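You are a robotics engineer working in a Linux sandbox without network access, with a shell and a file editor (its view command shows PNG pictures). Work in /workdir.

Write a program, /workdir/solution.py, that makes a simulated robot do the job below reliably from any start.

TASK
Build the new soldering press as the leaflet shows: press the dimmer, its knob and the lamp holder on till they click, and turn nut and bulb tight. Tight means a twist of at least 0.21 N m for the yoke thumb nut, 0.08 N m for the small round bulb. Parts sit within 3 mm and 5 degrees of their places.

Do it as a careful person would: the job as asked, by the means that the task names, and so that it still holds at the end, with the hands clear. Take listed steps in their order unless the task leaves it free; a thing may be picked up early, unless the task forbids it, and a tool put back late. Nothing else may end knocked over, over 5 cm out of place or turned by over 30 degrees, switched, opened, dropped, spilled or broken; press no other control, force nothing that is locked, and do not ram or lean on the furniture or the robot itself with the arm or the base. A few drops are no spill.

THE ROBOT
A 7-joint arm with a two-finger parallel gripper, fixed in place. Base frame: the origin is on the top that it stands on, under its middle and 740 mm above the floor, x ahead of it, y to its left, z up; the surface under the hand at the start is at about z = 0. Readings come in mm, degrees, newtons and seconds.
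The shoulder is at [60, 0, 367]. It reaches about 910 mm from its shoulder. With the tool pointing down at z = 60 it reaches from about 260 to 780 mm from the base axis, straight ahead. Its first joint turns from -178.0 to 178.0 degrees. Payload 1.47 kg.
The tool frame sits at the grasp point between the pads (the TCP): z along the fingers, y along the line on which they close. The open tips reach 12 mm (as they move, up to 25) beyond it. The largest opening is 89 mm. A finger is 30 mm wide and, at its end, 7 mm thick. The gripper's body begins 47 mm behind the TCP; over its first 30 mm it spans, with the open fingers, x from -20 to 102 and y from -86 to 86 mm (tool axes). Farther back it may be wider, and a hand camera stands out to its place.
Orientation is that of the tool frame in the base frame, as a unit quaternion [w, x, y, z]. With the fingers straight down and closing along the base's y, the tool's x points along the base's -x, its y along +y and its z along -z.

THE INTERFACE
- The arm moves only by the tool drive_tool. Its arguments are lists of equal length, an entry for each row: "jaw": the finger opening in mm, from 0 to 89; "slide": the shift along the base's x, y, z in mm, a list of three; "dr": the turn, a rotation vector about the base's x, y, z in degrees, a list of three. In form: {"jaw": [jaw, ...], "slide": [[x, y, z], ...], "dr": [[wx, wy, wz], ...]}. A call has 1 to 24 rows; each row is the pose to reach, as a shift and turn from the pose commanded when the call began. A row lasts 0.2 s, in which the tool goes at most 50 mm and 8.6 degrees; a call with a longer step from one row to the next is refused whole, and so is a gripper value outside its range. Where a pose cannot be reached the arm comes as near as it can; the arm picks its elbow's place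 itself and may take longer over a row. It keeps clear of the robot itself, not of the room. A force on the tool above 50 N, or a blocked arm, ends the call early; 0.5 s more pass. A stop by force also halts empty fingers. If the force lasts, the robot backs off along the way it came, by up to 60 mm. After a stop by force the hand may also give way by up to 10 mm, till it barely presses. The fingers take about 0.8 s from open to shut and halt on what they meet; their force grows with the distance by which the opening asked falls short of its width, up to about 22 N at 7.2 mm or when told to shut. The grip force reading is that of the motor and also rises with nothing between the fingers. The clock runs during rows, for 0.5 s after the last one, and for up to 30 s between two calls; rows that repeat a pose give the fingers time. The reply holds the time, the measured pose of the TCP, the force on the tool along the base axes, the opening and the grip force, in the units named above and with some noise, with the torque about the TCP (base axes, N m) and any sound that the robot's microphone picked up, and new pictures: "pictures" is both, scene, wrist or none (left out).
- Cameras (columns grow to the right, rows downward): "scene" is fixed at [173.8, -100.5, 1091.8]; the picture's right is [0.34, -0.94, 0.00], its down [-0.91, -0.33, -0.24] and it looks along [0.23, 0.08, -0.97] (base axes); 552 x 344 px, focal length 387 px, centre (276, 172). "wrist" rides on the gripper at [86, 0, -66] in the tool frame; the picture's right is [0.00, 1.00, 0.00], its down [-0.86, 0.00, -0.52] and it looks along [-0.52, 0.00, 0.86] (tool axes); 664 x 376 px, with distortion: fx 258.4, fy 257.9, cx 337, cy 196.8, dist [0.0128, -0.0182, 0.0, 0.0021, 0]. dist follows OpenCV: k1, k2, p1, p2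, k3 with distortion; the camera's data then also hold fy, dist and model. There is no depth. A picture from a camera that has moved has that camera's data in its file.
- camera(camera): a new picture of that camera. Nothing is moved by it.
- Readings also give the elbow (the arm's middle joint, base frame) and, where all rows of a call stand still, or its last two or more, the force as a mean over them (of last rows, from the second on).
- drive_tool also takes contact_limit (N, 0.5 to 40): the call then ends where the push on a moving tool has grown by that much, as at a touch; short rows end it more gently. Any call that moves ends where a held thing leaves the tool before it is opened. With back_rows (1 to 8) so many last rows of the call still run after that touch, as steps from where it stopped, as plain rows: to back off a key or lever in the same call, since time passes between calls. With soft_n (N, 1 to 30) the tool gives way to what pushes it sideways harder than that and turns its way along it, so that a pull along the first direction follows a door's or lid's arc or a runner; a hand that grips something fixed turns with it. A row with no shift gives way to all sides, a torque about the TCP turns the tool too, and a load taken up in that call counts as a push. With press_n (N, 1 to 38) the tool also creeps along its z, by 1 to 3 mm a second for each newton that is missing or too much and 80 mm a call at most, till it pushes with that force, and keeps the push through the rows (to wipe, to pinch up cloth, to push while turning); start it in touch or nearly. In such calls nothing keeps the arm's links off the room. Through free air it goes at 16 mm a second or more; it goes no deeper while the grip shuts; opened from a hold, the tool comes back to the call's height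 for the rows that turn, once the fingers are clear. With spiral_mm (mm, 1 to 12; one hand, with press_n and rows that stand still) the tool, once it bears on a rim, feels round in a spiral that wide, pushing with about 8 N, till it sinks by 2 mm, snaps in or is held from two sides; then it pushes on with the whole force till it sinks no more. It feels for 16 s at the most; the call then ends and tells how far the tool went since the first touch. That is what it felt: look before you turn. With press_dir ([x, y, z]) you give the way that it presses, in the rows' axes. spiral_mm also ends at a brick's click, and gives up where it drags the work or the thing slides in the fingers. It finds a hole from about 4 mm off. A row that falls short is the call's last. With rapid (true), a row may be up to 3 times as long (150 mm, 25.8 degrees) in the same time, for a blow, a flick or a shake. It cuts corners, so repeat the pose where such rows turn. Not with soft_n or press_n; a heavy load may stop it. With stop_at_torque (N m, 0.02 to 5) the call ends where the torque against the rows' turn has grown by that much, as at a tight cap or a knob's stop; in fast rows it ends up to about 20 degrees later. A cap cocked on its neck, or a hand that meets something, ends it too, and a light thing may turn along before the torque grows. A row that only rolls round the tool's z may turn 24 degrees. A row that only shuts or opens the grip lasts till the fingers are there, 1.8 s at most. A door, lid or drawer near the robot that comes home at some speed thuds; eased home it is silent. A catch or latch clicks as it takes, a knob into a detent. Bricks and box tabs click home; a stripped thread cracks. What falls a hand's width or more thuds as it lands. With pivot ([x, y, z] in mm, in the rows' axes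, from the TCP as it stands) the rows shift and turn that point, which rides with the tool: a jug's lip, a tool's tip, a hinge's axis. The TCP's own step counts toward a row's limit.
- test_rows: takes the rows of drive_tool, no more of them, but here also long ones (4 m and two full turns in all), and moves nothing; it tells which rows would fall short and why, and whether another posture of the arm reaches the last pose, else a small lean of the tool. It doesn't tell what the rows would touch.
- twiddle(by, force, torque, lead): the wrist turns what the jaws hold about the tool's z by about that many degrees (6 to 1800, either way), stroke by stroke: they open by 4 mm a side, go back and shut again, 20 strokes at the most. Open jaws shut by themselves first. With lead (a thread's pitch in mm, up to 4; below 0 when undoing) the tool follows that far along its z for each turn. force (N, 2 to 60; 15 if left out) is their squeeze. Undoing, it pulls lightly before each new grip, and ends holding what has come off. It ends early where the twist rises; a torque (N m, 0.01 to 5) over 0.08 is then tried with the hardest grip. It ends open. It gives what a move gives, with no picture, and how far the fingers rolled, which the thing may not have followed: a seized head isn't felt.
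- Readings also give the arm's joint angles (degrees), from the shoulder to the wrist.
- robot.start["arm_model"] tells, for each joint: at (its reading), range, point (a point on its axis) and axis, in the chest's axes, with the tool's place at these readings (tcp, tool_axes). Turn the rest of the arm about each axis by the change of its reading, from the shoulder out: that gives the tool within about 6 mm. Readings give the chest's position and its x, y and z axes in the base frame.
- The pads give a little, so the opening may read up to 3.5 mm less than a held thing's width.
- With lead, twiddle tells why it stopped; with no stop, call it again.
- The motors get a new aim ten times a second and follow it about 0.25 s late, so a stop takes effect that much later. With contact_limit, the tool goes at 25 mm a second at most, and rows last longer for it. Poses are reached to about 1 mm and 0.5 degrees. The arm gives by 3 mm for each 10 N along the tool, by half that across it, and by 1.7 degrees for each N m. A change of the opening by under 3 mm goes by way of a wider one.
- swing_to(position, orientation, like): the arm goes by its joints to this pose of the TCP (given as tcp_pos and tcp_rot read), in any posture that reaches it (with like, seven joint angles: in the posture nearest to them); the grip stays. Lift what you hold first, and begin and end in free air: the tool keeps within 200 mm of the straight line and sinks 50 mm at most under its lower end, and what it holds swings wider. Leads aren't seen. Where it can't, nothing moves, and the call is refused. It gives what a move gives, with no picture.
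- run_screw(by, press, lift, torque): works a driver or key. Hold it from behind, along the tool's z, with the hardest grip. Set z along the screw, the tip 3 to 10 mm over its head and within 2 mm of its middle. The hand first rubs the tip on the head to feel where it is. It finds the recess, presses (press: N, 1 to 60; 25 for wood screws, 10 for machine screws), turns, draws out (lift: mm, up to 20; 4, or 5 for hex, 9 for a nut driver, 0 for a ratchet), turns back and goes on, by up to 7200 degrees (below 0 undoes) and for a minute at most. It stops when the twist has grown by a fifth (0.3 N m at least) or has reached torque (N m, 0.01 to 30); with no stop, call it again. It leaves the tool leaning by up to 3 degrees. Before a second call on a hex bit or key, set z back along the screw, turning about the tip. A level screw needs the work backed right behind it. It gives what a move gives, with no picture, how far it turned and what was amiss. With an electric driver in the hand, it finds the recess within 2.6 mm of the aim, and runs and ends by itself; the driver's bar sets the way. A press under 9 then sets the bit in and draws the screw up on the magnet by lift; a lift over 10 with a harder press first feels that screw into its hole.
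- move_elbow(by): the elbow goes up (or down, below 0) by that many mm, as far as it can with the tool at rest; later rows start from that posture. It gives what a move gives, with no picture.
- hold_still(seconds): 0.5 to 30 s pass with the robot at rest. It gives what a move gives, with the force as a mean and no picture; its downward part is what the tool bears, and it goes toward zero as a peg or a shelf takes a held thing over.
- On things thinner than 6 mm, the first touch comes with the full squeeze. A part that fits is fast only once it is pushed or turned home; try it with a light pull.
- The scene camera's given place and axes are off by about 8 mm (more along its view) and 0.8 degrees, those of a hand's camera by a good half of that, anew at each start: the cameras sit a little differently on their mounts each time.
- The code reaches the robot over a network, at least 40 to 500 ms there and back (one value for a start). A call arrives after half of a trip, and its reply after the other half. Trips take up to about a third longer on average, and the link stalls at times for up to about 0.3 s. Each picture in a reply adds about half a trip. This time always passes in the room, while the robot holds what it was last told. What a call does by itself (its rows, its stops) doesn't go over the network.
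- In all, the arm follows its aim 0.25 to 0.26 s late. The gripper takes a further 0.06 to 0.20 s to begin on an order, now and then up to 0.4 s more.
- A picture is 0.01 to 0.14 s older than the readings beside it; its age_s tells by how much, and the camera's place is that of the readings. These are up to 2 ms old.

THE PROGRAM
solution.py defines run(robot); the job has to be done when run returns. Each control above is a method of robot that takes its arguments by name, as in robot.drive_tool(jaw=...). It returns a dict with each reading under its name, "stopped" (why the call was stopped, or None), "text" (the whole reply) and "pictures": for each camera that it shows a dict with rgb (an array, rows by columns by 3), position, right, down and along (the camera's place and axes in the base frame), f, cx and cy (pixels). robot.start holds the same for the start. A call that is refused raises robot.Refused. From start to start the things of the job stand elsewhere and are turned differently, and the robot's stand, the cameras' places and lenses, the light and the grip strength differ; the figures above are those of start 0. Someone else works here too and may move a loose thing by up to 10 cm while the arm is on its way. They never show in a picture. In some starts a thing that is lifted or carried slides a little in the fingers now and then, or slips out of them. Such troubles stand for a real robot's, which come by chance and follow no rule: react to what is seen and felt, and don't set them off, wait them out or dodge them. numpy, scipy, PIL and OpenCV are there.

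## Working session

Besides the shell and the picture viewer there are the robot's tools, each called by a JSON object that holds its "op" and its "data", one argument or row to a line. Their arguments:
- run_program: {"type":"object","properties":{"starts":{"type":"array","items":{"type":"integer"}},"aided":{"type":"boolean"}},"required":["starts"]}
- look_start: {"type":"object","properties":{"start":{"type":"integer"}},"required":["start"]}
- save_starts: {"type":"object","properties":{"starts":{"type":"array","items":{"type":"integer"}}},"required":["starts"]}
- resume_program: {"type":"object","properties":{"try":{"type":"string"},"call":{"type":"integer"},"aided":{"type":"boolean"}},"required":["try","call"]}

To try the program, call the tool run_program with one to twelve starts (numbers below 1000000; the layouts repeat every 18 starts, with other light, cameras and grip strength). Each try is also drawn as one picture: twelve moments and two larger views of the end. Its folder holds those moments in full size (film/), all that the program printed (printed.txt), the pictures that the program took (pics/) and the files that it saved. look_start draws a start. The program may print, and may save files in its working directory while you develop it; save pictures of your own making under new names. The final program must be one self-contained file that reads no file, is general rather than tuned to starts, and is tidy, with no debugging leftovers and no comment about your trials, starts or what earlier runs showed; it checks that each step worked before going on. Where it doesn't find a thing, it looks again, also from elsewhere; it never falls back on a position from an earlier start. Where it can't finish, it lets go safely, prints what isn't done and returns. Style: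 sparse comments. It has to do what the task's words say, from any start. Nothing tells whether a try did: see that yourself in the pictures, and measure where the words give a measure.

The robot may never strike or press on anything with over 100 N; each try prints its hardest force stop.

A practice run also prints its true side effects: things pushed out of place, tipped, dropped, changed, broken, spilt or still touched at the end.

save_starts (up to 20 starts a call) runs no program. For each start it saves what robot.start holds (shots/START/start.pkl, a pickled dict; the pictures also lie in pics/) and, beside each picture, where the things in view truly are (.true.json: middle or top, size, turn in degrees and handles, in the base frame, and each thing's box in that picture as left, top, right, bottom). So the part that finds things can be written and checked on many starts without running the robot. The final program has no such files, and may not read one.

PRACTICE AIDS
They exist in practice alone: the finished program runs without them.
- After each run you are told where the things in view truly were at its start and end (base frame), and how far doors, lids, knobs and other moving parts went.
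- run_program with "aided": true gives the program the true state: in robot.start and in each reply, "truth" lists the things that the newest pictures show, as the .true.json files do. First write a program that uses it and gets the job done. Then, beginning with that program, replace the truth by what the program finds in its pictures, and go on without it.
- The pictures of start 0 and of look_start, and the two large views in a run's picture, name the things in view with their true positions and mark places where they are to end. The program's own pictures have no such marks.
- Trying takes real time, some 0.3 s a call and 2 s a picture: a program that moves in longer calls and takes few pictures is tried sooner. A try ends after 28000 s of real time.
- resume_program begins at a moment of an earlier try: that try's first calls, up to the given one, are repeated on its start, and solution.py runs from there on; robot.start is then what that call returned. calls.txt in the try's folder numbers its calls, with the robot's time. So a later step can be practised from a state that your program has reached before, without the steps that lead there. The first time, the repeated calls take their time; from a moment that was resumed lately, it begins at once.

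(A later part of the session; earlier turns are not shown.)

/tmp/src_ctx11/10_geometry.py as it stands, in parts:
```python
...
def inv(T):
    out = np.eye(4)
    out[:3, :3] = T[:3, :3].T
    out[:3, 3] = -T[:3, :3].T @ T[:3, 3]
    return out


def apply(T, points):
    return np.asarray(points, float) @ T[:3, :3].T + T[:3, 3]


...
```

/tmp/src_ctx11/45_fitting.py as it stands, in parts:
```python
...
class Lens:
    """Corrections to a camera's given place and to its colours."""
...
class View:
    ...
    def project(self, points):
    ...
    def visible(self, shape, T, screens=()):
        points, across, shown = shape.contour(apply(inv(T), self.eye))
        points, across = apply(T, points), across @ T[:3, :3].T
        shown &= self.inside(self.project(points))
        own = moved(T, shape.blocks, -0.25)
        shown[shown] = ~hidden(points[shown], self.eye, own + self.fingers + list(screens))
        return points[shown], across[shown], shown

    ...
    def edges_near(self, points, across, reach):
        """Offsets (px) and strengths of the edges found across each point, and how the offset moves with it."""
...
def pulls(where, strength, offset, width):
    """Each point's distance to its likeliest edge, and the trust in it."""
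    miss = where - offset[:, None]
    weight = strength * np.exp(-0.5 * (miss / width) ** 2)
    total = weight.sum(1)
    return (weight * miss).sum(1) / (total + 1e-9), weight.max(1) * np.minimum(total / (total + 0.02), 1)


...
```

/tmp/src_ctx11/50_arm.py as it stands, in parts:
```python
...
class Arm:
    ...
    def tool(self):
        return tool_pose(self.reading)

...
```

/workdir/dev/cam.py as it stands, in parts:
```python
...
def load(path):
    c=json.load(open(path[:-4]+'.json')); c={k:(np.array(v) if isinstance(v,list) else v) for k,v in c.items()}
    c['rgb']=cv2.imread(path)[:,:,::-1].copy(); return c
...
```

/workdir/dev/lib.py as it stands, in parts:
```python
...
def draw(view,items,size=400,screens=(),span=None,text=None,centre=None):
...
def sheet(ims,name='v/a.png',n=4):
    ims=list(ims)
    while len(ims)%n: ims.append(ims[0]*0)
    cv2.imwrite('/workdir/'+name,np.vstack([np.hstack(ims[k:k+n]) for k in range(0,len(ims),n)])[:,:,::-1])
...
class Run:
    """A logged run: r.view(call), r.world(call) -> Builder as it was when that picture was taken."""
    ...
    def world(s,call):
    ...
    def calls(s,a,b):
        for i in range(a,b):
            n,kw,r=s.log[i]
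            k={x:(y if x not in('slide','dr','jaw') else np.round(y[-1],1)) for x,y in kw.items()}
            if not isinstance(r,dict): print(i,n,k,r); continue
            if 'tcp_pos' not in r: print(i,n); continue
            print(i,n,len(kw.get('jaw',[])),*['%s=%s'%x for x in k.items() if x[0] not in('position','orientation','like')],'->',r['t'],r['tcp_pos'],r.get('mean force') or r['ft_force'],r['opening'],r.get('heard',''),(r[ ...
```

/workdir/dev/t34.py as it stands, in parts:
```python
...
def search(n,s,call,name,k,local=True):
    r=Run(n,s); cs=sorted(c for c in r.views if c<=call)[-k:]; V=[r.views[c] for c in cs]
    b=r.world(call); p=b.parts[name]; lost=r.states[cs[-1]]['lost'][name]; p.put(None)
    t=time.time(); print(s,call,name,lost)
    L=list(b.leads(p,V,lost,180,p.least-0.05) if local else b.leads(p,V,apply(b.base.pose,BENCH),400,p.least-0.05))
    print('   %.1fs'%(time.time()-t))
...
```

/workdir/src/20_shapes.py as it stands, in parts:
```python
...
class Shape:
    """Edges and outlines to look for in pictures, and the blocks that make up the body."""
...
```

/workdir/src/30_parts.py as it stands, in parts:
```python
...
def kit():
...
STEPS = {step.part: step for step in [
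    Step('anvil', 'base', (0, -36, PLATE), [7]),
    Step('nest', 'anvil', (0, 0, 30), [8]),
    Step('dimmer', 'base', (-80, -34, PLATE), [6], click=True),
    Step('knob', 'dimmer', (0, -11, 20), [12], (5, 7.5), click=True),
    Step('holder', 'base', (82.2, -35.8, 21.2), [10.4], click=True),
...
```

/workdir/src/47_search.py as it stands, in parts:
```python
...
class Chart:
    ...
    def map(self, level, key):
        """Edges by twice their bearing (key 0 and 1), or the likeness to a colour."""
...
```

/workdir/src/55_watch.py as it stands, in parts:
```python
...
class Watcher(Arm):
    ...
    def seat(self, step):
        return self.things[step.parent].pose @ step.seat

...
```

```bash
cd /workdir; for s in 47 48 50 51 52 53; do echo "--- $s"; grep -E "INJ|TROUBLE|drag|STOP|Error|pop" runs/034_start$s/notes.txt | grep -v "slipped\|twist at\|press [0-9]" | sed 's/drag INJECTED //; s/\[[^]]*\] in base//' | cut -c1-110; done; tail -22 runs/034_start51/notes.txt | cut -c1-150
```

```text
--- 47
87/162s DROP nest  [229.9 -238.7 19.3]
166/286s DROP dimmer  [-30.0 -172.5 49.0]
248/422s DROP knob  [178.8 28.8 43.8]
418/702s STOP stopped in row 3: the held thing left the tool; the commanded pose is now the measured one
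461/766s STOP stopped in row 3: the held thing left the tool; the commanded pose is now the measured one
613/1014s DROP left spacer  [-278.9 -128.5 51.3]
741/1252s DROP left spring  [-275.0 -68.7 82.7]
827/1405s DROP right spring  [-3.6 16.5 251.1]
872/1490s drag tight right spring inf [0.0 12.0 -11.3] [0.0 0.0 1.0] 19.0
TROUBLE right spring: no grasp fits the right spring
917/1582s drag tight right spring inf [0.0 12.0 -11.3] [0.0 0.0 1.0] 19.0
TROUBLE right spring: no grasp fits the right spring
950/1647s DROP carriage  [-77.3 162.4 104.4]
1028/1792s DROP yoke  [15.8 54.0 270.5]
TROUBLE guard: no clear way
1231/2338s DROP iron  [-203.4 57.8 216.3]
--- 48
130/226s HEARD pop in drive_tool
250/396s DROP bulb  [141.6 -75.6 65.9]
335/527s STOP stopped in row 3: the held thing left the tool; the commanded pose is now the measured one
483/731s DROP right rod  [-208.7 86.1 116.3]
663/1063s DROP right spacer  [-186.3 -36.4 189.0]
799/1283s DROP right spring  [-194.6 26.0 252.0]
1064/1850s DROP iron  [-249.4 157.2 253.7]
--- 50
208/344s DROP holder  [309.3 -174.8 87.7]
307/493s DROP bulb  [91.3 -39.5 100.8]
TROUBLE bulb: the bulb is not to be seen
TROUBLE bulb: the bulb is not to be seen
579/1029s DROP right rod  [2.5 35.3 253.0]
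815/1431s DROP right spring  [-171.8 36.8 214.7]
906/1604s DROP carriage  [-83.1 193.7 31.7]
--- 51
87/149s DROP nest  [220.3 -99.4 59.1]
166/275s STOP stopped in row 14: the held thing left the tool; the commanded pose is now the measured on
404/667s HEARD pop in swing_to
TROUBLE right rod: the right rod is not in its seat
754/1262s drag tight right rod inf [0.0 -17.3 83.2] [0.0 0.3 0.9] 12.0
TROUBLE right rod: no grasp fits the right rod
792/1333s drag tight right rod inf [0.0 -17.3 83.2] [0.0 0.3 0.9] 12.0
TROUBLE right rod: no grasp fits the right rod
ValueError: matmul: Input operand 0 does not have enough dimensions (has 0, gufunc core with signature (n?,k),
--- 52
88/185s DROP nest  [-12.8 171.1 273.1]
226/460s DROP knob  [174.2 109.2 127.9]
398/748s HEARD pop in swing_to
537/984s DROP left rod  [-310.7 3.0 127.8]
809/1490s DROP right spring  [10.6 19.3 239.1]
841/1556s drag tight right spring inf [0.0 12.0 -11.3] [0.0 0.0 1.0] 19.0
TROUBLE right spring: the right spring is out of reach
872/1629s drag tight right spring inf [0.0 12.0 -11.3] [0.0 0.0 1.0] 19.0
TROUBLE right spring: the right spring is out of reach
906/1703s STOP stopped in row 8: the held thing left the tool; the commanded pose is now the measured one
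1035/1941s DROP nut  [42.9 109.2 223.6]
1081/2033s drag tight nut 6.5 [0.0 3.1 -16.1] [0.0 0.3 0.9] 29.8
1091/2055s STOP stopped in row 9: the held thing left the tool; the commanded pose is now the measured one
1136/2144s drag tight nut 5.3 [0.0 -0.0 -16.4] [0.0 0.0 1.0] 29.8
1166/2204s drag tight nut 4.7 [0.0 -0.0 -13.4] [0.0 0.0 1.0] 29.8
1195/2254s drag tight nut 4.7 [0.0 -0.0 -13.4] [0.0 0.0 1.0] 29.8
1224/2307s drag tight nut 4.7 [0.0 -0.0 -13.4] [0.0 0.0 1.0] 29.8
1256/2362s drag tight nut 4.8 [0.0 -0.0 -13.4] [0.0 0.0 1.0] 29.8
TROUBLE nut: the nut could not be taken the right way round
1301/2448s DROP guard  [184.0 -220.0 53.2]
1340/2522s drag tight guard 2.7 [0.0 -9.6 32.0] [0.0 0.9 -0.5] 40.0
1389/2610s drag tight guard 2.8 [0.0 9.6 32.0] [-0.0 -0.9 -0.5] 40.0
1444/2715s drag tight guard 2.2 [0.0 -9.6 32.0] [0.0 0.9 -0.5] 40.0
1488/2794s drag tight guard inf [0.0 12.0 0.4] [0.0 0.0 1.0] 40.0
TROUBLE guard: the guard is out of reach
1521/2866s drag tight guard inf [0.0 12.0 0.4] [0.0 0.0 1.0] 40.0
TROUBLE guard: the guard is out of reach
ValueError: matmul: Input operand 0 does not have enough dimensions (has 0, gufunc core with signature (n?,k),
--- 53
186/289s DROP holder  [223.4 -54.8 21.1]
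333/499s STOP stopped in row 3: the held thing left the tool; the commanded pose is now the measured one
750/1110s DROP nut  [86.5 -51.6 232.1]
TROUBLE nut: the nut is not to be seen
984/1465s drag tight nut 4.1 [0.0 -15.4 20.3] [0.0 1.0 -0.2] 29.8
TROUBLE nut: the nut is no longer there
1082/1603s DROP iron  [-194.3 176.8 193.2]
    try: _run(L)
         ~~~~^^^
  File "solution.py", line 2239, in run
    builder.build()
    ~~~~~~~~~~~~~^^
  File "solution.py", line 2287, in _build
    self.assemble(step); break
    ~~~~~~~~~~~~~^^^^^^
  File "solution.py", line 2178, in assemble
    self.mount(step)
    ~~~~~~~~~~^^^^^^
  File "solution.py", line 2151, in mount
    if self.accept(step, part.pose, screwed=False):
       ~~~~~~~~~~~^^^^^^^^^^^^^^^^^^^^^^^^^^^^^^^^
  File "solution.py", line 2117, in accept
    part, seat = self.parts[step.part], self.seat(step)
                                        ~~~~~~~~~^^^^^^
  File "solution.py", line 1213, in seat
    return self.things[step.parent].pose @ step.seat
           ~~~~~~~~~~~~~~~~~~~~~~~~~~~~~~^~~~~~~~~~~
ValueError: matmul: Input operand 0 does not have enough dimensions (has 0, gufunc core with signature (n?,k),(k,m?)->(n?,m?) requires 1)
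```

```bash
cd /workdir; grep -n "=====" runs/034_start51/notes.txt | tail -8; awk '/===== right rod/{f=1} f' runs/034_start51/notes.txt | head -60 | cut -c1-170
```

```text
106:308/523s ===== holder
121:346/586s ===== bulb
226:520/830s ===== left rod
237:552/886s ===== right rod
299:693/1102s ===== right rod
313:766/1283s ===== right rod
328:801/1350s ===== left spacer
341:841/1416s ===== right spacer
552/886s ===== right rod
560/896s close right rod 2 score 0.87 support 0.62 n 278 (1.6 0.3) [1.0 3.2]
560/896s plan right rod slant 0 hold 0.7 take 0.2 ahead 0.1  [0.0 0.0 166.1]
564/903s before right rod score 0.61 support 0.36 n 142 (0.9 0.1) (0.2 0.1)
567/908s closed 12.0 12 28.1 [0.1 -0.0 0.1]
568/908s held right rod 0.21 [-0.1 0.0 -0.2]
573/919s refit base 0.67 n 713 [0.1 -0.5 -0.0] [0.0 0.0 -0.0]
573/919s in hand right rod n 102 0.47 [-0.0 0.0 -0.0] 0.1 0.46 [-0.0 0.0 -1.0] 0.2 0.47 [-0.1 0.0 -0.9] 0.4 
573/919s held right rod 0.47 [-0.0 0.0 -0.0]
579/928s   at [0.7 -0.3 35.2] F [-0.3 0.0 -0.8] touch
581/931s   at [-0.6 -0.2 35.1] F [0.3 0.1 -0.5] touch
583/935s   at [-0.6 0.6 35.2] F [-0.6 1.3 -1.1] touch
585/938s   at [1.4 1.1 35.0] F [0.6 -0.4 -0.8] touch
587/941s   at [-0.1 -0.7 35.3] F [-0.5 1.1 0.1] touch
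589/944s   at [0.4 0.6 35.0] F [-0.5 0.3 -0.4] touch
591/948s   at [-0.6 -1.6 35.2] F [-1.2 -0.8 -1.8] touch
593/951s   at [0.4 1.2 35.1] F [0.8 -0.5 -1.7] touch
595/954s   at [0.6 -1.5 35.3] F [0.4 0.0 -1.5] touch
597/957s   at [-0.8 1.8 35.2] F [0.4 -0.8 -0.6] touch
599/961s   at [-1.0 -0.5 35.3] F [0.3 0.4 -1.7] touch
601/964s   at [-1.7 0.5 35.1] F [-0.3 0.8 -1.8] touch
603/967s   at [-0.1 2.1 35.0] F [-0.2 -0.3 -1.5] touch
605/970s   at [1.3 -0.4 35.2] F [-0.2 0.3 -1.7] touch
607/973s   at [-0.2 -2.5 35.3] F [0.1 -0.7 -1.6] touch
609/977s   at [-1.5 -0.7 34.9] F [-0.8 0.3 -0.5] touch
613/981s refit base 0.65 n 711 [-0.3 -0.2 -0.0] [0.0 0.0 0.1]
613/981s in hand right rod n 102 0.41 [0.0 0.0 0.1] 0.0 0.43 [-0.0 0.1 -1.4] 0.1 0.43 [-0.0 0.1 -0.5] 2.2 
613/981s held right rod 0.43 [-0.0 0.1 -1.4]
622/992s   at [0.2 -0.5 36.6] F [-0.7 0.0 -2.1] touch
624/995s   at [-0.5 0.9 36.4] F [-0.4 -0.8 -1.9] touch
626/998s   at [-0.3 -0.1 36.4] F [-0.4 -0.1 -1.3] touch
628/1001s   at [0.8 1.1 36.5] F [-0.5 -0.8 -1.5] touch
630/1005s   at [0.1 -0.8 36.4] F [-0.5 0.2 -2.4] touch
632/1008s   at [1.1 -0.3 36.6] F [-0.5 0.5 -0.4] touch
634/1011s   at [-1.0 -0.5 36.5] F [0.7 0.2 -0.4] touch
636/1014s   at [-0.4 -1.8 36.6] F [-0.2 -0.6 -0.2] touch
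638/1017s   at [0.1 1.1 36.5] F [-0.1 0.4 -2.0] touch
640/1021s   at [1.5 -2.2 36.6] F [0.1 0.4 -2.2] touch
642/1024s   at [0.0 -2.0 36.6] F [0.2 1.4 -2.7] touch
644/1027s   at [-0.7 2.0 36.4] F [0.2 0.0 -1.7] touch
646/1030s   at [-1.1 0.7 36.5] F [-0.3 0.2 -2.1] touch
648/1034s   at [0.4 0.6 36.5] F [0.1 0.5 0.4] touch
650/1037s   at [1.1 -1.3 36.5] F [0.6 1.0 -1.4] touch
652/1040s   at [0.5 3.0 36.3] F [0.3 0.1 -1.4] touch
654/1044s   at [-1.6 -1.1 36.2] F [-0.3 -0.1 -1.0] touch
656/1047s   at [1.7 -0.6 36.5] F [0.0 -0.1 -1.4] touch
658/1050s   at [1.6 2.8 36.1] F [-0.9 0.0 0.4] touch
660/1053s   at [-0.2 1.7 36.1] F [-0.3 0.3 0.6] touch
662/1056s   at [2.0 -0.2 36.5] F [-0.3 -0.1 -1.7] touch
664/1060s   at [1.4 1.6 36.2] F [-0.1 0.2 -1.2] touch
666/1063s   at [-1.1 1.0 36.3] F [0.5 -0.7 -0.5] touch
668/1066s   at [-1.9 -0.3 36.3] F [-0.7 -0.3 -2.4] touch
670/1072s   at [-1.1 -3.4 -0.2] F [0.8 -0.3 0.4] touch
677/1080s seated? right rod score 0.79 support 0.54 n 315 [-1.7 -19.7 0.1] tilt 6.6
681/1086s seated? right rod score 0.76 support 0.51 n 287 [-1.7 -19.9 0.0] tilt 6.8
684/1090s seated? right rod score 0.64 support 0.39 n 296 [-1.7 -15.9 32.4] tilt 6.7
TROUBLE right rod: the right rod is not in its seat
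693/1102s refit base 0.57 n 2171 [0.7 0.5 -0.2] [0.0 -0.1 0.0]
693/1102s seated? left rod score 0.72 support 0.47 n 402 [0.5 1.1 -1.0] tilt 0.4
693/1102s seated? bulb score 0.94 support 0.52 n 112 [-0.2 0.5 1.5] tilt 0.5
```

```bash
cd /workdir; grep -B12 -A6 "^335/527s STOP" runs/034_start48/notes.txt | cut -c1-170; echo; grep -B7 -A6 "^418/702s STOP" runs/034_start47/notes.txt | cut -c1-170;  echo; grep -B7 -A6 "^333/499s STOP" runs/034_start53/notes.txt | cut -c1-170
```

```text
296/467s closed 44.0 44.6 27.6 [0.3 0.2 0.1]
297/467s held bulb 0.59 [0.0 0.1 -0.3]
303/480s refit base 0.77 n 491 [-0.4 -0.2 0.1] [-0.0 -0.0 0.0]
303/480s in hand bulb n 62 0.75 [0.1 -0.4 -0.0] -0.0 0.75 [0.2 -0.4 -0.1] -0.0 0.75 [0.1 -0.4 -0.0] -0.2 
303/480s held bulb 0.75 [0.1 -0.4 -0.0]
303/480s refit holder 0.00 n 0 [0.0 0.0 0.0] [0.0 0.0 0.0]
314/493s   at [-0.5 -0.4 12.3] F [0.5 -0.5 -0.1] 
322/504s seated? bulb score 1.19 support 0.75 n 144 [-0.3 0.2 8.9] tilt 0.1
326/508s refit base 0.70 n 596 [0.6 0.3 0.1] [0.1 0.0 0.1]
329/514s refit base 0.69 n 638 [-0.3 -0.3 0.1] [-0.0 0.0 -0.1]
329/514s spindle -80 165 [0.6 0.0 -0.1]
334/525s landed 1 [-0.5 0.2 0.0] [0.0 0.0 0.0]
335/527s STOP stopped in row 3: the held thing left the tool; the commanded pose is now the measured one
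335/527s   felt j7 -79 pull 0.14 F [0.2 -0.3 -0.5] grip 2.3 M -0.02
336/528s   felt j7 -70 pull -0.12 F [-0.1 -1.0 -0.6] grip 1.9 M 0.00
337/529s   felt j7 -60 pull -0.01 F [0.8 -0.0 -1.3] grip 2.7 M 0.01
338/530s   felt j7 -50 pull -0.02 F [0.7 -0.1 -0.7] grip 1.7 M 0.02
339/532s   felt j7 -41 pull 0.09 F [0.3 0.0 0.1] grip 2.1 M -0.01
340/533s   felt j7 -30 pull 0.07 F [-0.1 -0.5 0.3] grip 2.3 M 0.03

383/644s refit holder 0.54 n 120 [0.2 0.2 0.1] [0.0 -0.1 -0.0]
386/650s   at [-0.2 -0.9 11.7] F [-0.3 0.5 -0.3] 
393/660s seated? bulb score 0.96 support 0.67 n 160 [0.7 0.5 8.1] tilt 1.4
398/666s refit base 0.76 n 658 [0.2 -0.3 -0.0] [-0.0 -0.1 0.0]
402/675s refit base 0.71 n 633 [-0.1 -0.2 0.1] [0.0 0.0 0.1]
402/675s spindle -165 10 [0.1 -0.1 -0.0]
417/700s landed 10 [-0.1 0.3 0.0] [0.3 0.2 0.0]
418/702s STOP stopped in row 3: the held thing left the tool; the commanded pose is now the measured one
418/702s   felt j7 -163 pull 0.04 F [0.4 0.1 -0.4] grip 2.8 M 0.02
419/703s   felt j7 -156 pull -0.10 F [-0.0 -1.1 -1.9] grip 2.7 M -0.03
420/705s   felt j7 -146 pull 0.12 F [-0.5 0.6 0.4] grip 2.3 M 0.01
421/706s   felt j7 -137 pull 0.10 F [0.3 -0.3 -0.1] grip 2.3 M 0.00
422/707s   felt j7 -126 pull 0.05 F [0.1 -0.0 -1.1] grip 1.9 M 0.00
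423/708s   felt j7 -116 pull -0.08 F [0.4 -0.8 -0.6] grip 1.4 M -0.01

310/465s refit holder 0.00 n 0 [0.0 0.0 0.0] [0.0 0.0 0.0]
312/469s   at [-0.6 1.1 12.8] F [-0.5 -1.0 0.3] 
318/475s seated? bulb score 1.07 support 0.61 n 143 [0.2 0.4 7.5] tilt 0.8
323/481s refit base 0.70 n 601 [-0.1 -0.1 0.1] [0.1 0.0 0.2]
326/486s refit base 0.75 n 630 [0.1 -0.1 -0.0] [-0.1 0.0 -0.1]
326/486s spindle -80 165 [0.1 0.2 0.0]
332/497s landed 2 [-0.4 -0.2 0.0] [-0.2 -0.1 0.0]
333/499s STOP stopped in row 3: the held thing left the tool; the commanded pose is now the measured one
333/499s   felt j7 -78 pull 0.65 F [-0.1 0.4 -0.1] grip 1.4 M -0.02
334/500s   felt j7 -71 pull 0.38 F [-1.0 0.6 0.4] grip 1.7 M -0.02
335/501s   felt j7 -60 pull -0.07 F [-0.6 -0.9 -0.7] grip 1.4 M -0.01
336/502s   felt j7 -50 pull -0.14 F [1.2 -0.5 -0.1] grip 1.9 M 0.00
337/503s   felt j7 -40 pull -0.06 F [-0.2 0.2 -0.5] grip 1.5 M 0.02
338/505s   felt j7 -30 pull 0.07 F [0.0 0.4 0.3] grip 2.0 M 0.00
```

```bash
cd /workdir; cat > dev/t40.py <<'E'
exec(open('/workdir/dev/lib.py').read())
r=Run(34,51); ims=[]
print(sorted(c for c in r.views if 525<c<690))
for c in (568,573,613,[c for c in r.views if c>670][0]):
    b=r.world(c); p=b.parts['right rod']; v=r.views[c]
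    T=v.tool@inv(b.grasp) if b.held else p.pose
    ctr=apply(T,(0,0,30))
    ims+= [draw(v,[(Shape(),T)],400,span=130,centre=ctr,text=str(c)),draw(v,[(p.shape,T)],400,span=130,centre=ctr)]
    print(c,(inv(b.base.pose)@v.tool)[:3].round(2).tolist())
sheet(ims,n=4)
r.calls(574,584); r.calls(666,674)
E
python dev/t40.py | cut -c1-220
```

```text
[529, 534, 538, 543, 548, 552, 555, 560, 564, 568, 573, 613, 673, 677, 681, 684, 686]
568 [[-0.26, -0.96, 0.0, -204.98], [-0.96, 0.26, 0.01, 77.09], [-0.01, 0.0, -1.0, 169.51]]
573 [[-0.0, -1.0, 0.01, 40.91], [-1.0, 0.0, -0.0, 12.82], [0.0, -0.01, -1.0, 236.59]]
613 [[0.01, -1.0, -0.0, 40.76], [-1.0, -0.01, 0.0, 12.07], [-0.0, 0.0, -1.0, 236.54]]
673 [[0.01, -1.0, -0.0, 41.1], [-1.0, -0.01, 0.0, 8.43], [-0.0, 0.0, -1.0, 230.47]]
574 drive_tool 3 jaw=0.0 slide=[-0.8  1.3 -8.3] dr=[-0.2 -0.2  0. ] -> 921.5 [413.6, -281.6, 228.5] [0.0, -0.5, -1.4] 12.0  
575 drive_tool 1 jaw=0.0 slide=[ 0.1  0.4 -0.5] dr=[0. 0. 0.] contact_limit=5 -> 922.6 [413.5, -281.6, 227.9] [0.6, -0.4, -1.6] 12.0  
576 drive_tool 1 jaw=0.0 slide=[0.2 0.4 0.6] dr=[0. 0. 0.] contact_limit=5 -> 924.3 [413.2, -280.6, 227.2] [-0.1, -0.5, -1.2] 12.0  
577 drive_tool 1 jaw=0.0 slide=[ 0.3 -0.1  0.3] dr=[0. 0. 0.] contact_limit=5 -> 925.2 [413.2, -280.7, 227.8] [0.5, 1.1, -1.0] 12.0  
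578 drive_tool 1 jaw=0.0 slide=[ 0.3 -0.   1.2] dr=[0. 0. 0.] contact_limit=5 -> 926.1 [414.0, -280.4, 229.5] [0.2, -0.4, -1.4] 12.0  
579 drive_tool 23 jaw=0.0 slide=[  0.   -0.  -48.1] dr=[0. 0. 0.] contact_limit=3.5 -> 928.3 [413.1, -280.5, 221.6] [-0.3, 0.0, -0.8] 12.0  stopped in row 7: the force on the tool 
580 drive_tool 3 jaw=0.0 slide=[ 0.6 -0.4  3. ] dr=[0. 0. 0.] -> 929.7 [414.5, -280.2, 224.5] [0.3, 0.0, -1.7] 12.0  
581 drive_tool 21 jaw=0.0 slide=[  0.   -0.  -43.1] dr=[0. 0. 0.] contact_limit=3.5 -> 931.4 [414.4, -280.6, 221.5] [0.3, 0.1, -0.5] 12.0  stopped in row 5: the force on the tool 
582 drive_tool 3 jaw=0.0 slide=[-0.4 -0.7  3. ] dr=[0. 0. 0.] -> 933.0 [414.1, -281.1, 224.4] [0.0, 0.0, -1.4] 12.0  
583 drive_tool 21 jaw=0.0 slide=[  0.  -0. -43.] dr=[0. 0. 0.] contact_limit=3.5 -> 934.7 [414.4, -281.4, 221.6] [-0.6, 1.3, -1.1] 12.0  stopped in row 5: the force on the tool 
666 drive_tool 20 jaw=0.0 slide=[  0.1  -0.  -44. ] dr=[0. 0. 0.] contact_limit=3.5 -> 1062.7 [414.1, -282.5, 221.3] [0.5, -0.7, -0.5] 12.0  stopped in row 5: the force on the tool 
667 drive_tool 3 jaw=0.0 slide=[0.6 0.6 3. ] dr=[0. 0. 0.] -> 1064.1 [414.9, -281.3, 224.5] [0.7, 0.0, -1.7] 12.0  
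668 drive_tool 22 jaw=0.0 slide=[  0.1  -0.  -44.5] dr=[0. 0. 0.] contact_limit=3.5 -> 1066.0 [414.9, -281.2, 221.3] [-0.7, -0.3, -2.4] 12.0  stopped in row 6: the force on the tool 
669 drive_tool 3 jaw=0.0 slide=[-0.9  2.4  3. ] dr=[0. 0. 0.] -> 1067.4 [414.3, -279.1, 224.4] [-0.1, -0.2, -1.9] 12.0  
670 drive_tool 22 jaw=0.0 slide=[  0.1  -0.  -44.4] dr=[0. 0. 0.] contact_limit=3.5 -> 1072.3 [414.2, -278.1, 184.8] [0.8, -0.3, 0.4] 12.0  stopped in row 21: the force on the tool
671 drive_tool 1 jaw=23.0 slide=[0. 0. 0.] dr=[0. 0. 0.] -> 1073.7 [414.2, -278.1, 184.8] [0.12, -0.17, 0.06] 23.3  
672 drive_tool 5 jaw=23.0 slide=[-0.2  0.1 45. ] dr=[0. 0. 0.] -> 1075.5 [414.4, -278.2, 230.3] [0.0, 0.4, 0.0] 23.3  
673 camera
```

View /workdir/v/a.png

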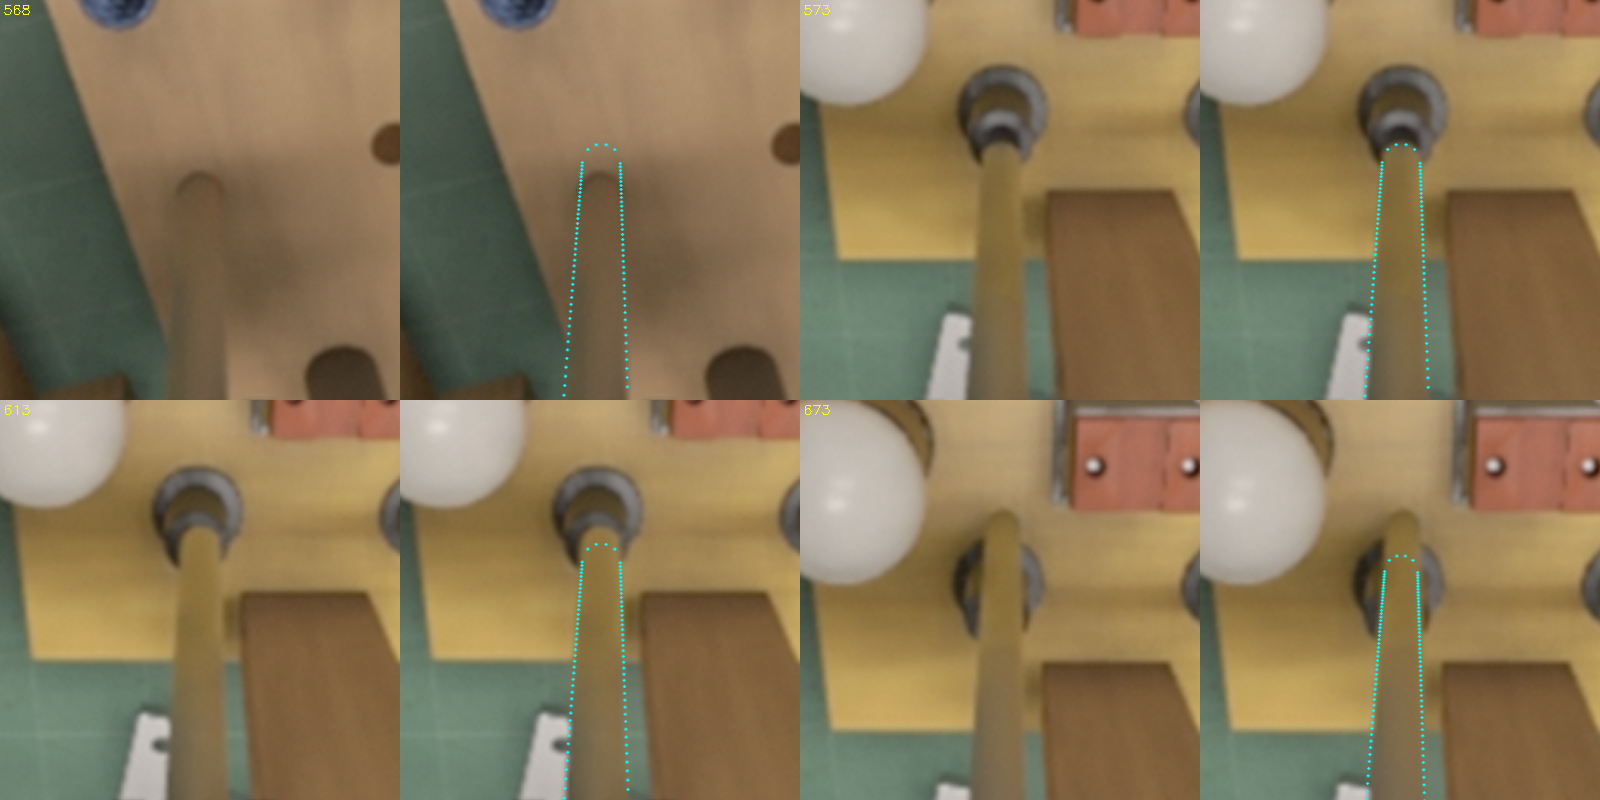

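```bash
cd /workdir; cat > dev/pecks.py <<'E'
import sys,glob,re,collections
D=collections.defaultdict(list)
for d in sorted(sum((glob.glob('/workdir/runs/%03d_*'%int(n)) for n in sys.argv[1:]),[])):
    cur=None; n=0
    for l in open(d+'/notes.txt'):
        m=re.match(r'\d+/\d+s (.*)',l)
        if not m: continue
        s=m[1]
        if s.startswith('====='):
            if n: D[cur].append(n)
            cur=s.split()[-1]; n=0
        elif s.startswith('  at'): n+=1
    if n: D[cur].append(n)
for k,v in D.items(): print(k,' '.join(map(str,sorted(v))))
E
python dev/pecks.py 30 32 33 34
```

```text
anvil 1 1 1 1 1 1 1 1 1 1 1 2 2 2 2 2 2 2 4 7 7 10 16 28
nest 1 1 1 1 1 1 1 1 1 1 1 1 1 1 1 1 1 1 1 1 2 2 2 5
dimmer 1 1 1 1 1 1 1 1 1 1 1 1 1 1 2 2 3 3 3 4 4 6 7 9
knob 1 1 1 1 1 1 1 1 1 1 1 1 1 2 2 2 3 3 3 3 4 4 7
holder 1 1 1 1 1 1 1 1 1 1 1 1 1 1 1 2 2 2 2 2 3 4 11
bulb 1 1 1 1 1 1 1 1 1 1 1 1 1 1 1 1 1 1 1 1 1 1
rod 1 1 1 1 1 1 1 1 1 1 1 1 1 1 1 1 1 1 1 1 1 1 1 1 1 1 1 1 1 1 1 1 1 1 1 1 2 2 2 4 7 41 70
spacer 1 1 1 1 1 1 1 1 1 1 1 1 1 1 1 1 1 1 1 1 1 2 2 2 2 2 2 2 2 3 3 3 3 5 5 5 8 9 19
spring 1 1 1 1 1 1 1 1 1 1 1 1 1 1 1 1 1 1 1 2 2 2 2 2 2 2 2 2 3 3 3 3 4 5 9 9
carriage 1 1 1 1 1 1 1 1 1 2 2 3 3 3 4 5 5 5 8
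yoke 1 1 1 1 1 1 1 1 1 1 1 1 1 1 1 1 2 2 2
nut 1 1 1 1 1 1 1 1 1 1 1 1 2 2 2 2 3 5 6
guard 1 1 1 1 1 1 1 1 1 1 1 1 1 1 2 2 4
iron 1 1 1 1 1 1 1 1 1 1 1 1 1 1 1 3 4
```

```bash
cd /workdir; python - <<'E'
import glob,re
for d in sorted(glob.glob('/workdir/runs/03[0234]_*')):
    L=open(d+'/notes.txt').read().split('=====')
    for blk in L:
        if blk.split('\n')[0].endswith('rod') and blk.count('  at [')>2 and '034_start51' not in d:
            print(d); ls=[l for l in blk.splitlines() if re.search('plan|in hand|  at|seated|TROUBLE|rod:',l)]
            k=0
            for l in ls:
                k=k+1 if '  at' in l else 0
                if k<6 or k%8==0: print('   ',l[:150])
E
```

```text
/workdir/runs/030_start21
    395/701s plan left rod slant 0 hold 0.7 take 0.3 ahead 0.1  [0.0 0.0 177.1]
    409/735s in hand left rod n 113 0.39 [-0.0 0.1 -0.0] -0.1 0.39 [-0.0 0.1 3.8] -0.0 0.39 [0.7 0.1 13.9] -3.0 
    422/754s   at [0.9 0.6 12.6] F [0.6 -0.4 -0.2] touch
    424/757s   at [2.8 0.2 12.6] F [-0.2 0.1 -0.5] touch
    426/760s   at [2.8 0.5 12.5] F [-0.4 0.0 0.0] touch
    428/763s   at [3.3 0.5 12.3] F [0.5 -0.3 -0.3] touch
    435/773s seated? left rod score 0.79 support 0.54 n 270 [0.7 -0.2 -0.8] tilt 0.2
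/workdir/runs/030_start25
    362/535s plan left rod slant 10 hold 0.8 take 2.9 ahead 0.1  [0.0 3.0 176.8]
    377/557s in hand left rod n 121 0.22 [-0.0 -0.1 -0.1] 0.0 0.23 [-0.3 -0.1 -1.5] 0.1 0.26 [-0.2 -0.1 -1.3] 1.3 
    390/569s   at [-0.1 -0.0 36.1] F [0.1 -0.6 0.4] touch
    392/572s   at [-0.0 1.3 36.1] F [-0.2 -0.6 -0.2] touch
    394/576s   at [-0.6 -0.7 36.0] F [0.1 -0.1 0.1] touch
    396/578s   at [0.6 -0.0 36.0] F [-0.3 0.3 0.1] touch
    398/581s   at [1.1 0.7 35.8] F [-0.4 0.2 0.0] touch
    404/590s   at [-1.2 0.0 36.1] F [-0.4 0.1 0.7] touch
    420/612s in hand left rod n 117 0.23 [-0.2 0.0 -0.3] 0.1 0.24 [-0.1 0.1 -0.6] 0.1 0.25 [-0.0 0.1 -0.3] 1.5 
    424/618s   at [-0.4 -0.2 36.7] F [-0.6 -0.2 -0.3] touch
    426/620s   at [0.3 0.7 36.6] F [-0.3 0.8 0.2] touch
    428/624s   at [0.3 -0.7 36.7] F [-0.3 -0.6 -0.2] touch
    430/626s   at [1.8 0.1 36.7] F [0.3 0.6 -1.5] touch
    432/630s   at [-0.9 -0.9 36.6] F [-0.2 0.8 0.0] touch
    438/638s   at [-0.6 0.6 36.5] F [-0.8 -0.7 0.2] touch
    454/662s   at [-0.1 -2.3 36.9] F [-0.8 -0.6 1.0] touch
    470/686s   at [-1.1 -3.0 36.6] F [-0.5 -0.4 0.2] touch
    474/690s in hand left rod n 116 0.26 [0.0 0.1 0.1] 0.0 0.26 [0.0 0.0 0.2] 0.1 0.29 [0.1 0.1 0.5] 1.5 
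    477/695s   at [0.5 -0.4 36.3] F [0.0 0.2 -1.5] touch
    479/698s   at [0.1 0.4 36.3] F [-0.4 -0.6 0.1] touch
    481/701s   at [-1.8 0.9 36.5] F [0.4 0.4 1.0] touch
    483/704s   at [-1.4 -0.1 36.5] F [0.0 -0.5 -0.6] touch
    485/706s   at [-0.8 -0.4 36.3] F [-0.2 -0.4 0.0] touch
    491/716s   at [-0.3 1.2 36.5] F [-0.8 0.9 1.0] touch
    507/739s   at [-0.5 2.1 36.3] F [-0.5 -0.2 0.9] touch
    523/762s   at [-1.8 -2.8 36.5] F [0.2 0.1 -0.4] touch
    539/783s   at [-0.1 1.1 10.4] F [-2.1 0.9 -0.4] touch
    546/790s seated? left rod score 0.61 support 0.36 n 270 [1.2 1.2 -0.5] tilt 0.4
/workdir/runs/033_start29
    607/877s plan left rod slant 10 hold 1.0 take 2.1 ahead 0.1  [0.0 -4.2 158.9]
    621/902s in hand left rod n 95 0.42 [0.0 -0.1 0.1] -0.1 0.43 [-0.1 -0.1 0.3] -0.1 0.46 [-0.2 -0.1 -0.0] -0.8 
    631/914s   at [-0.9 0.5 35.2] F [0.2 -0.6 -0.8] touch
    633/917s   at [1.1 -0.2 35.2] F [-0.1 -0.7 -1.3] touch
    635/920s   at [-0.5 0.1 35.3] F [-0.1 -0.9 0.0] touch
    637/924s   at [-0.6 -0.6 35.2] F [-0.2 0.1 0.3] touch
    639/927s   at [1.0 0.8 35.1] F [-0.5 0.1 -0.3] touch
    649/943s seated? left rod score 0.69 support 0.44 n 270 [-1.4 -3.6 -0.9] tilt 1.0
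```

```bash
cd /workdir; cat > dev/t41.py <<'E'
exec(open('/workdir/dev/lib.py').read())
import re
out=[]
for d in sorted(glob.glob('/workdir/runs/03[0234]_*')):
    n,s=map(int,re.findall(r'(\d+)_start(\d+)',d)[0]); L=open(d+'/notes.txt').read().splitlines(); r=None
    for i,l in enumerate(L):
        m=re.match(r'(\d+)/\d+s in hand (\w+ rod|iron)',l)
        if not m: continue
        at=[]
        for x in L[i+1:]:
            if '  at [' in x: at.append([float(a) for a in re.search(r'at \[(.*?)\]',x)[1].split()])
            elif 'in hand' in x or '=====' in x: break
        if not at: continue
        r=r or Run(n,s); c=int(m[1]); b=r.world(c); v=r.views[c]
        st=r.states[c]
        out.append(dict(n=n,s=s,call=c,name=m[2],at=np.array(at),view=v,grasp=st['grasp'],seat=b.seat(STEPS[m[2]]),note=l))
pickle.dump([{k:(x if k!='view' else x.__dict__|{'lens':x.lens.__dict__}) for k,x in o.items()} for o in out],open('/tmp/hov.pkl','wb')); print(len(out))
E
python dev/t41.py
cat > dev/t42.py <<'E'
exec(open('/workdir/dev/lib.py').read())
H=pickle.load(open('/tmp/hov.pkl','rb')); K=kit()
for h in H:
    v=View.__new__(View); v.__dict__.update(h['view']); l=Lens(); l.__dict__.update(h['view']['lens']); v.lens=l; h['view']=v; h['T']=v.tool@inv(h['grasp'])
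if __name__=='__main__':
    ims=[]
    for h in H:
        if 'rod' not in h['name']: continue
        v,T=h['view'],h['T']; im=draw(v,[(Shape(),T)],150,span=44,centre=T[:3,3],text='%d:%d n%d h%.0f'%(h['s'],h['call'],len(h['at']),h['at'][0,2]))
        P=v.project(v.visible(K[h['name']].shape,T)[0]); c=v.project(T[:3,3]); k=150/44
        for u in (P-c)*k+75:
            cv2.circle(im,tuple(int(a*8) for a in u),4,(0,255,255),-1,cv2.LINE_AA,3)
        ims.append(im)
    sheet(ims,n=10)
E
python dev/t42.py
```

```text
63
```

View /workdir/v/a.png

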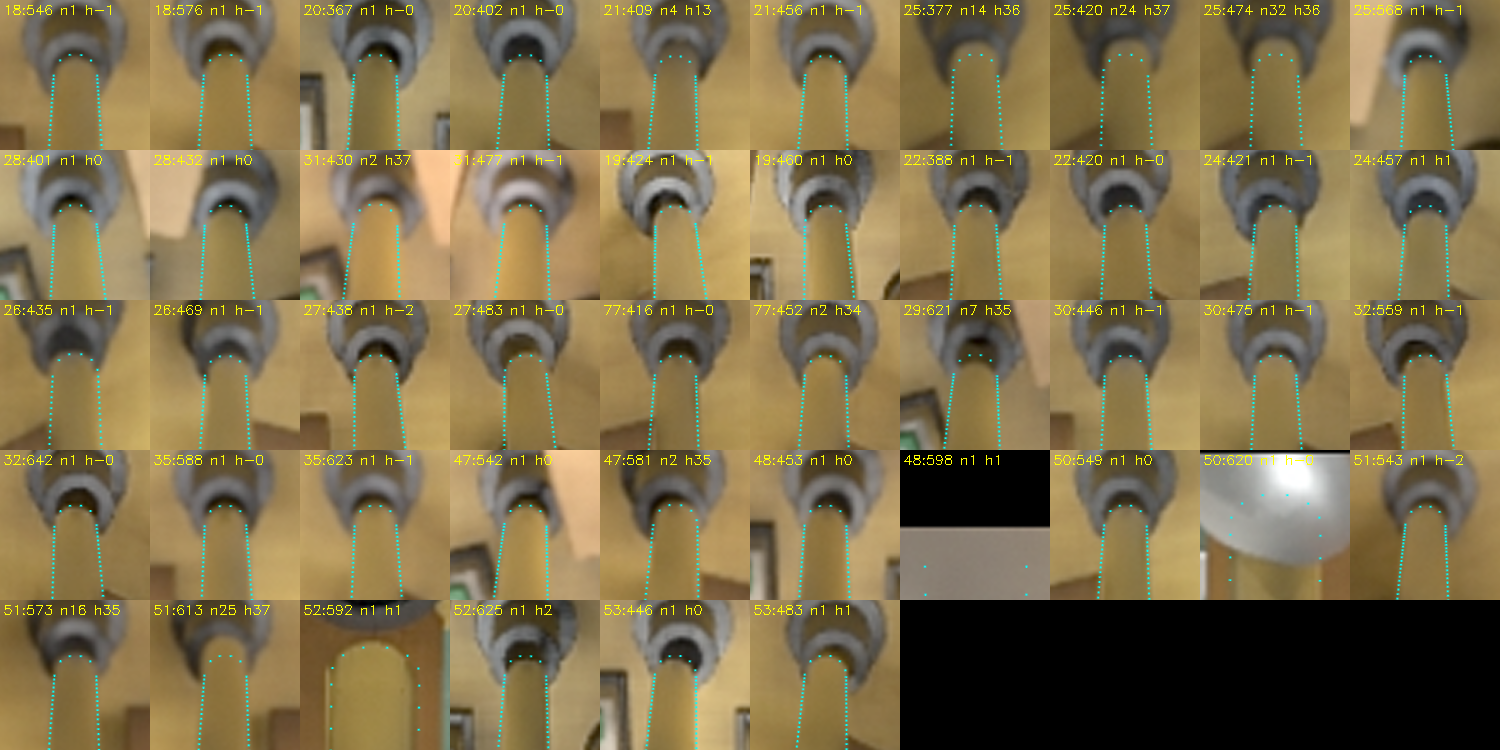

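```bash
cd /workdir; cat > dev/t43.py <<'E'
exec(open('/workdir/dev/t42.py').read().split("if __name__")[0])
def scan(v,part,T):
    tool=v.tool; pad,y=apply(tool,15*Z),tool[:3,1]
    points,across,_=v.visible(part.shape,T)
    foot=apply(inv(T),points)[:,2]<0.1
    if foot.sum()<3: return None
    where,strength,slope=v.edges_near(points[foot],across[foot],14)
    rate=(slope*np.cross(y,points[foot]-pad)).sum(1)*np.pi/180
    A=np.arange(-4,4.01,0.2)
    return A,np.array([pulls(where,strength,rate*a,0.6)[1].mean() for a in A]),foot.sum(),np.abs(rate).mean()
for h in H:
    s=scan(h['view'],K[h['name']],h['T'])
    print('%2d:%4d %-5s n%2d h%4.0f'%(h['s'],h['call'],h['name'][-4:],len(h['at']),h['at'][0,2]),s and '%2d %.1f '%s[2:]+''.join(' .23456789#'[int(x*10)] for x in s[1][:20])+'|'+''.join(' .23456789#'[int(x*10)] for x in s[1][20:]))
E
python dev/t43.py
```

```text
18: 546  rod  n 1 h  -1  4 2.5                 2685|..4763.   243.       
18: 576  rod  n 1 h  -1  4 2.5                   .3|552   .333.     232  
18: 985 iron  n 1 h   2  7 2.1                     |  ..   .222 ..       
20: 367  rod  n 1 h  -0  4 2.4                   .4|64.   .3432..232.....
20: 402  rod  n 1 h  -0  4 2.4                 2575|2       .342     .33.
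20: 725 iron  n 1 h   2  7 2.1                    .|2.        2343.      
21: 409  rod  n 4 h  13  4 2.3                     |   222.  .2.    .332 
21: 456  rod  n 1 h  -1  4 2.3                 .368|52 37962   .33.      
21: 820 iron  n 1 h   1  7 2.0               .22.  |..232...2..          
25: 377  rod  n14 h  36  5 2.2                     |   .35642...         
25: 420  rod  n24 h  37  5 2.1                 ....|......232            
25: 474  rod  n32 h  36  5 2.1                    .|......2342           
25: 568  rod  n 1 h  -1  4 2.2                .3542|  .356532    .454322.
25: 928 iron  n 1 h   1  7 1.9   ...     ..        | ....2234432.        
28: 401  rod  n 1 h   0  4 2.1                  .35|53.  24542.   ..22...
28: 432  rod  n 1 h   0  4 2.2                 .454|2 .23443.   .222. ...
28: 780 iron  n 1 h   2  3 2.3 442      2453       |  .5884.             
31: 430  rod  n 2 h  37  4 2.2                     |23443222.     .2..   
31: 477  rod  n 1 h  -1  4 2.2                .2345|32247742.   .343.    
31: 851 iron  n 1 h   2  6 2.1   .2.           .22.|.36642.             .
19: 424  rod  n 1 h  -1  4 2.1                    2|4532.   .2343332..2. 
19: 460  rod  n 1 h   0  5 2.0                  .34|42.    .32.    .23.  
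19: 814 iron  n 1 h   2  5 2.1   .. ...           .|33. .36753.          
22: 388  rod  n 1 h  -1  4 2.4                    .|4652     .2.    .22. 
22: 420  rod  n 1 h  -0  4 2.4                  .36|52         22    ...2
22: 729 iron  n 3 h   2  7 2.0 .22.   ...       .. |       ...2443.      
24: 421  rod  n 1 h  -1  4 2.3                  .37|852  .2322.2. ...... 
24: 457  rod  n 1 h   1  4 2.3                25763|.     2453    .342   
24: 821 iron  n 1 h   0  7 2.0                     | .        .332       
26: 435  rod  n 1 h  -1  5 2.1                   .2|4442.         ..     
26: 469  rod  n 1 h  -1  4 2.3                 .234|542.   233.    .22.  
26: 887 iron  n 1 h   1  6 2.0   .         ...     |        ..2442       
27: 438  rod  n 1 h  -2  5 2.1                 ..25|763. .2442    .2.    
27: 483  rod  n 1 h  -0  5 2.1               ....23|553.       22.  .....
27: 868 iron  n 4 h   3  7 2.0    ...   ...        |...  .     ........  
77: 416  rod  n 1 h  -0  4 2.3                    2|4542    233.   ..... 
77: 452  rod  n 2 h  34  4 2.3                 .368|52.4763.  .3332...   
77: 843 iron  n 1 h   2  7 2.0      ..             |  ...          .232. 
29: 621  rod  n 7 h  35  4 2.2              2464.  |          ..     .23.
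30: 446  rod  n 1 h  -1  4 2.4                  379|62   .3332    2232.  
30: 475  rod  n 1 h  -1  4 2.4                   25|973 2564.   2442     
32: 559  rod  n 1 h  -1  4 2.4                   .4|653. ...232222.  ..  
32: 642  rod  n 1 h  -0  4 2.4                  268|63     .332.   .232  
32:1098 iron  n 1 h   0  7 2.1                    .|.  .222222...        
35: 588  rod  n 1 h  -0  4 2.3                   26|64. .464.     242.   
35: 623  rod  n 1 h  -1  4 2.3                    2|6752 .353.     232.  
47: 542  rod  n 1 h   0  4 2.1                  .36|752   .22.    .22.   
47: 581  rod  n 2 h  35  5 1.9                    .|3442...332.     ..   
47:1351 iron  n 1 h   0 None
48: 453  rod  n 1 h   0  4 2.3                  .35|52     .2.    ..222..
48: 598  rod  n 1 h   1 None
48:1111 iron  n 1 h   1  7 2.0    ...   ..         |  ..   .2333.        
50: 549  rod  n 1 h   0  4 2.4                  .48|84.   243.   .332    
50: 620  rod  n 1 h  -0  6 2.5           ..        |...                  
50:1124 iron  n 1 h   2  7 2.0    ....             | .       .332        
51: 543  rod  n 1 h  -2  4 2.1                  .46|752.24542    .22.    
51: 573  rod  n16 h  35  4 2.2                    .|4652      2442      2
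51: 613  rod  n25 h  37  4 2.2                     |          ..         
52: 592  rod  n 1 h   1  6 2.0   .....     ......  |.342                 
52: 625  rod  n 1 h   2  4 2.3                .4773|.      243.    .22.  
53: 446  rod  n 1 h   0  5 2.0                 2442|         .2.   ......
53: 483  rod  n 1 h   1  5 2.0                  .46|753222222.22..2....22
53:1127 iron  n 1 h   0  6 2.2 ..                 .|22.    .2332.        
```

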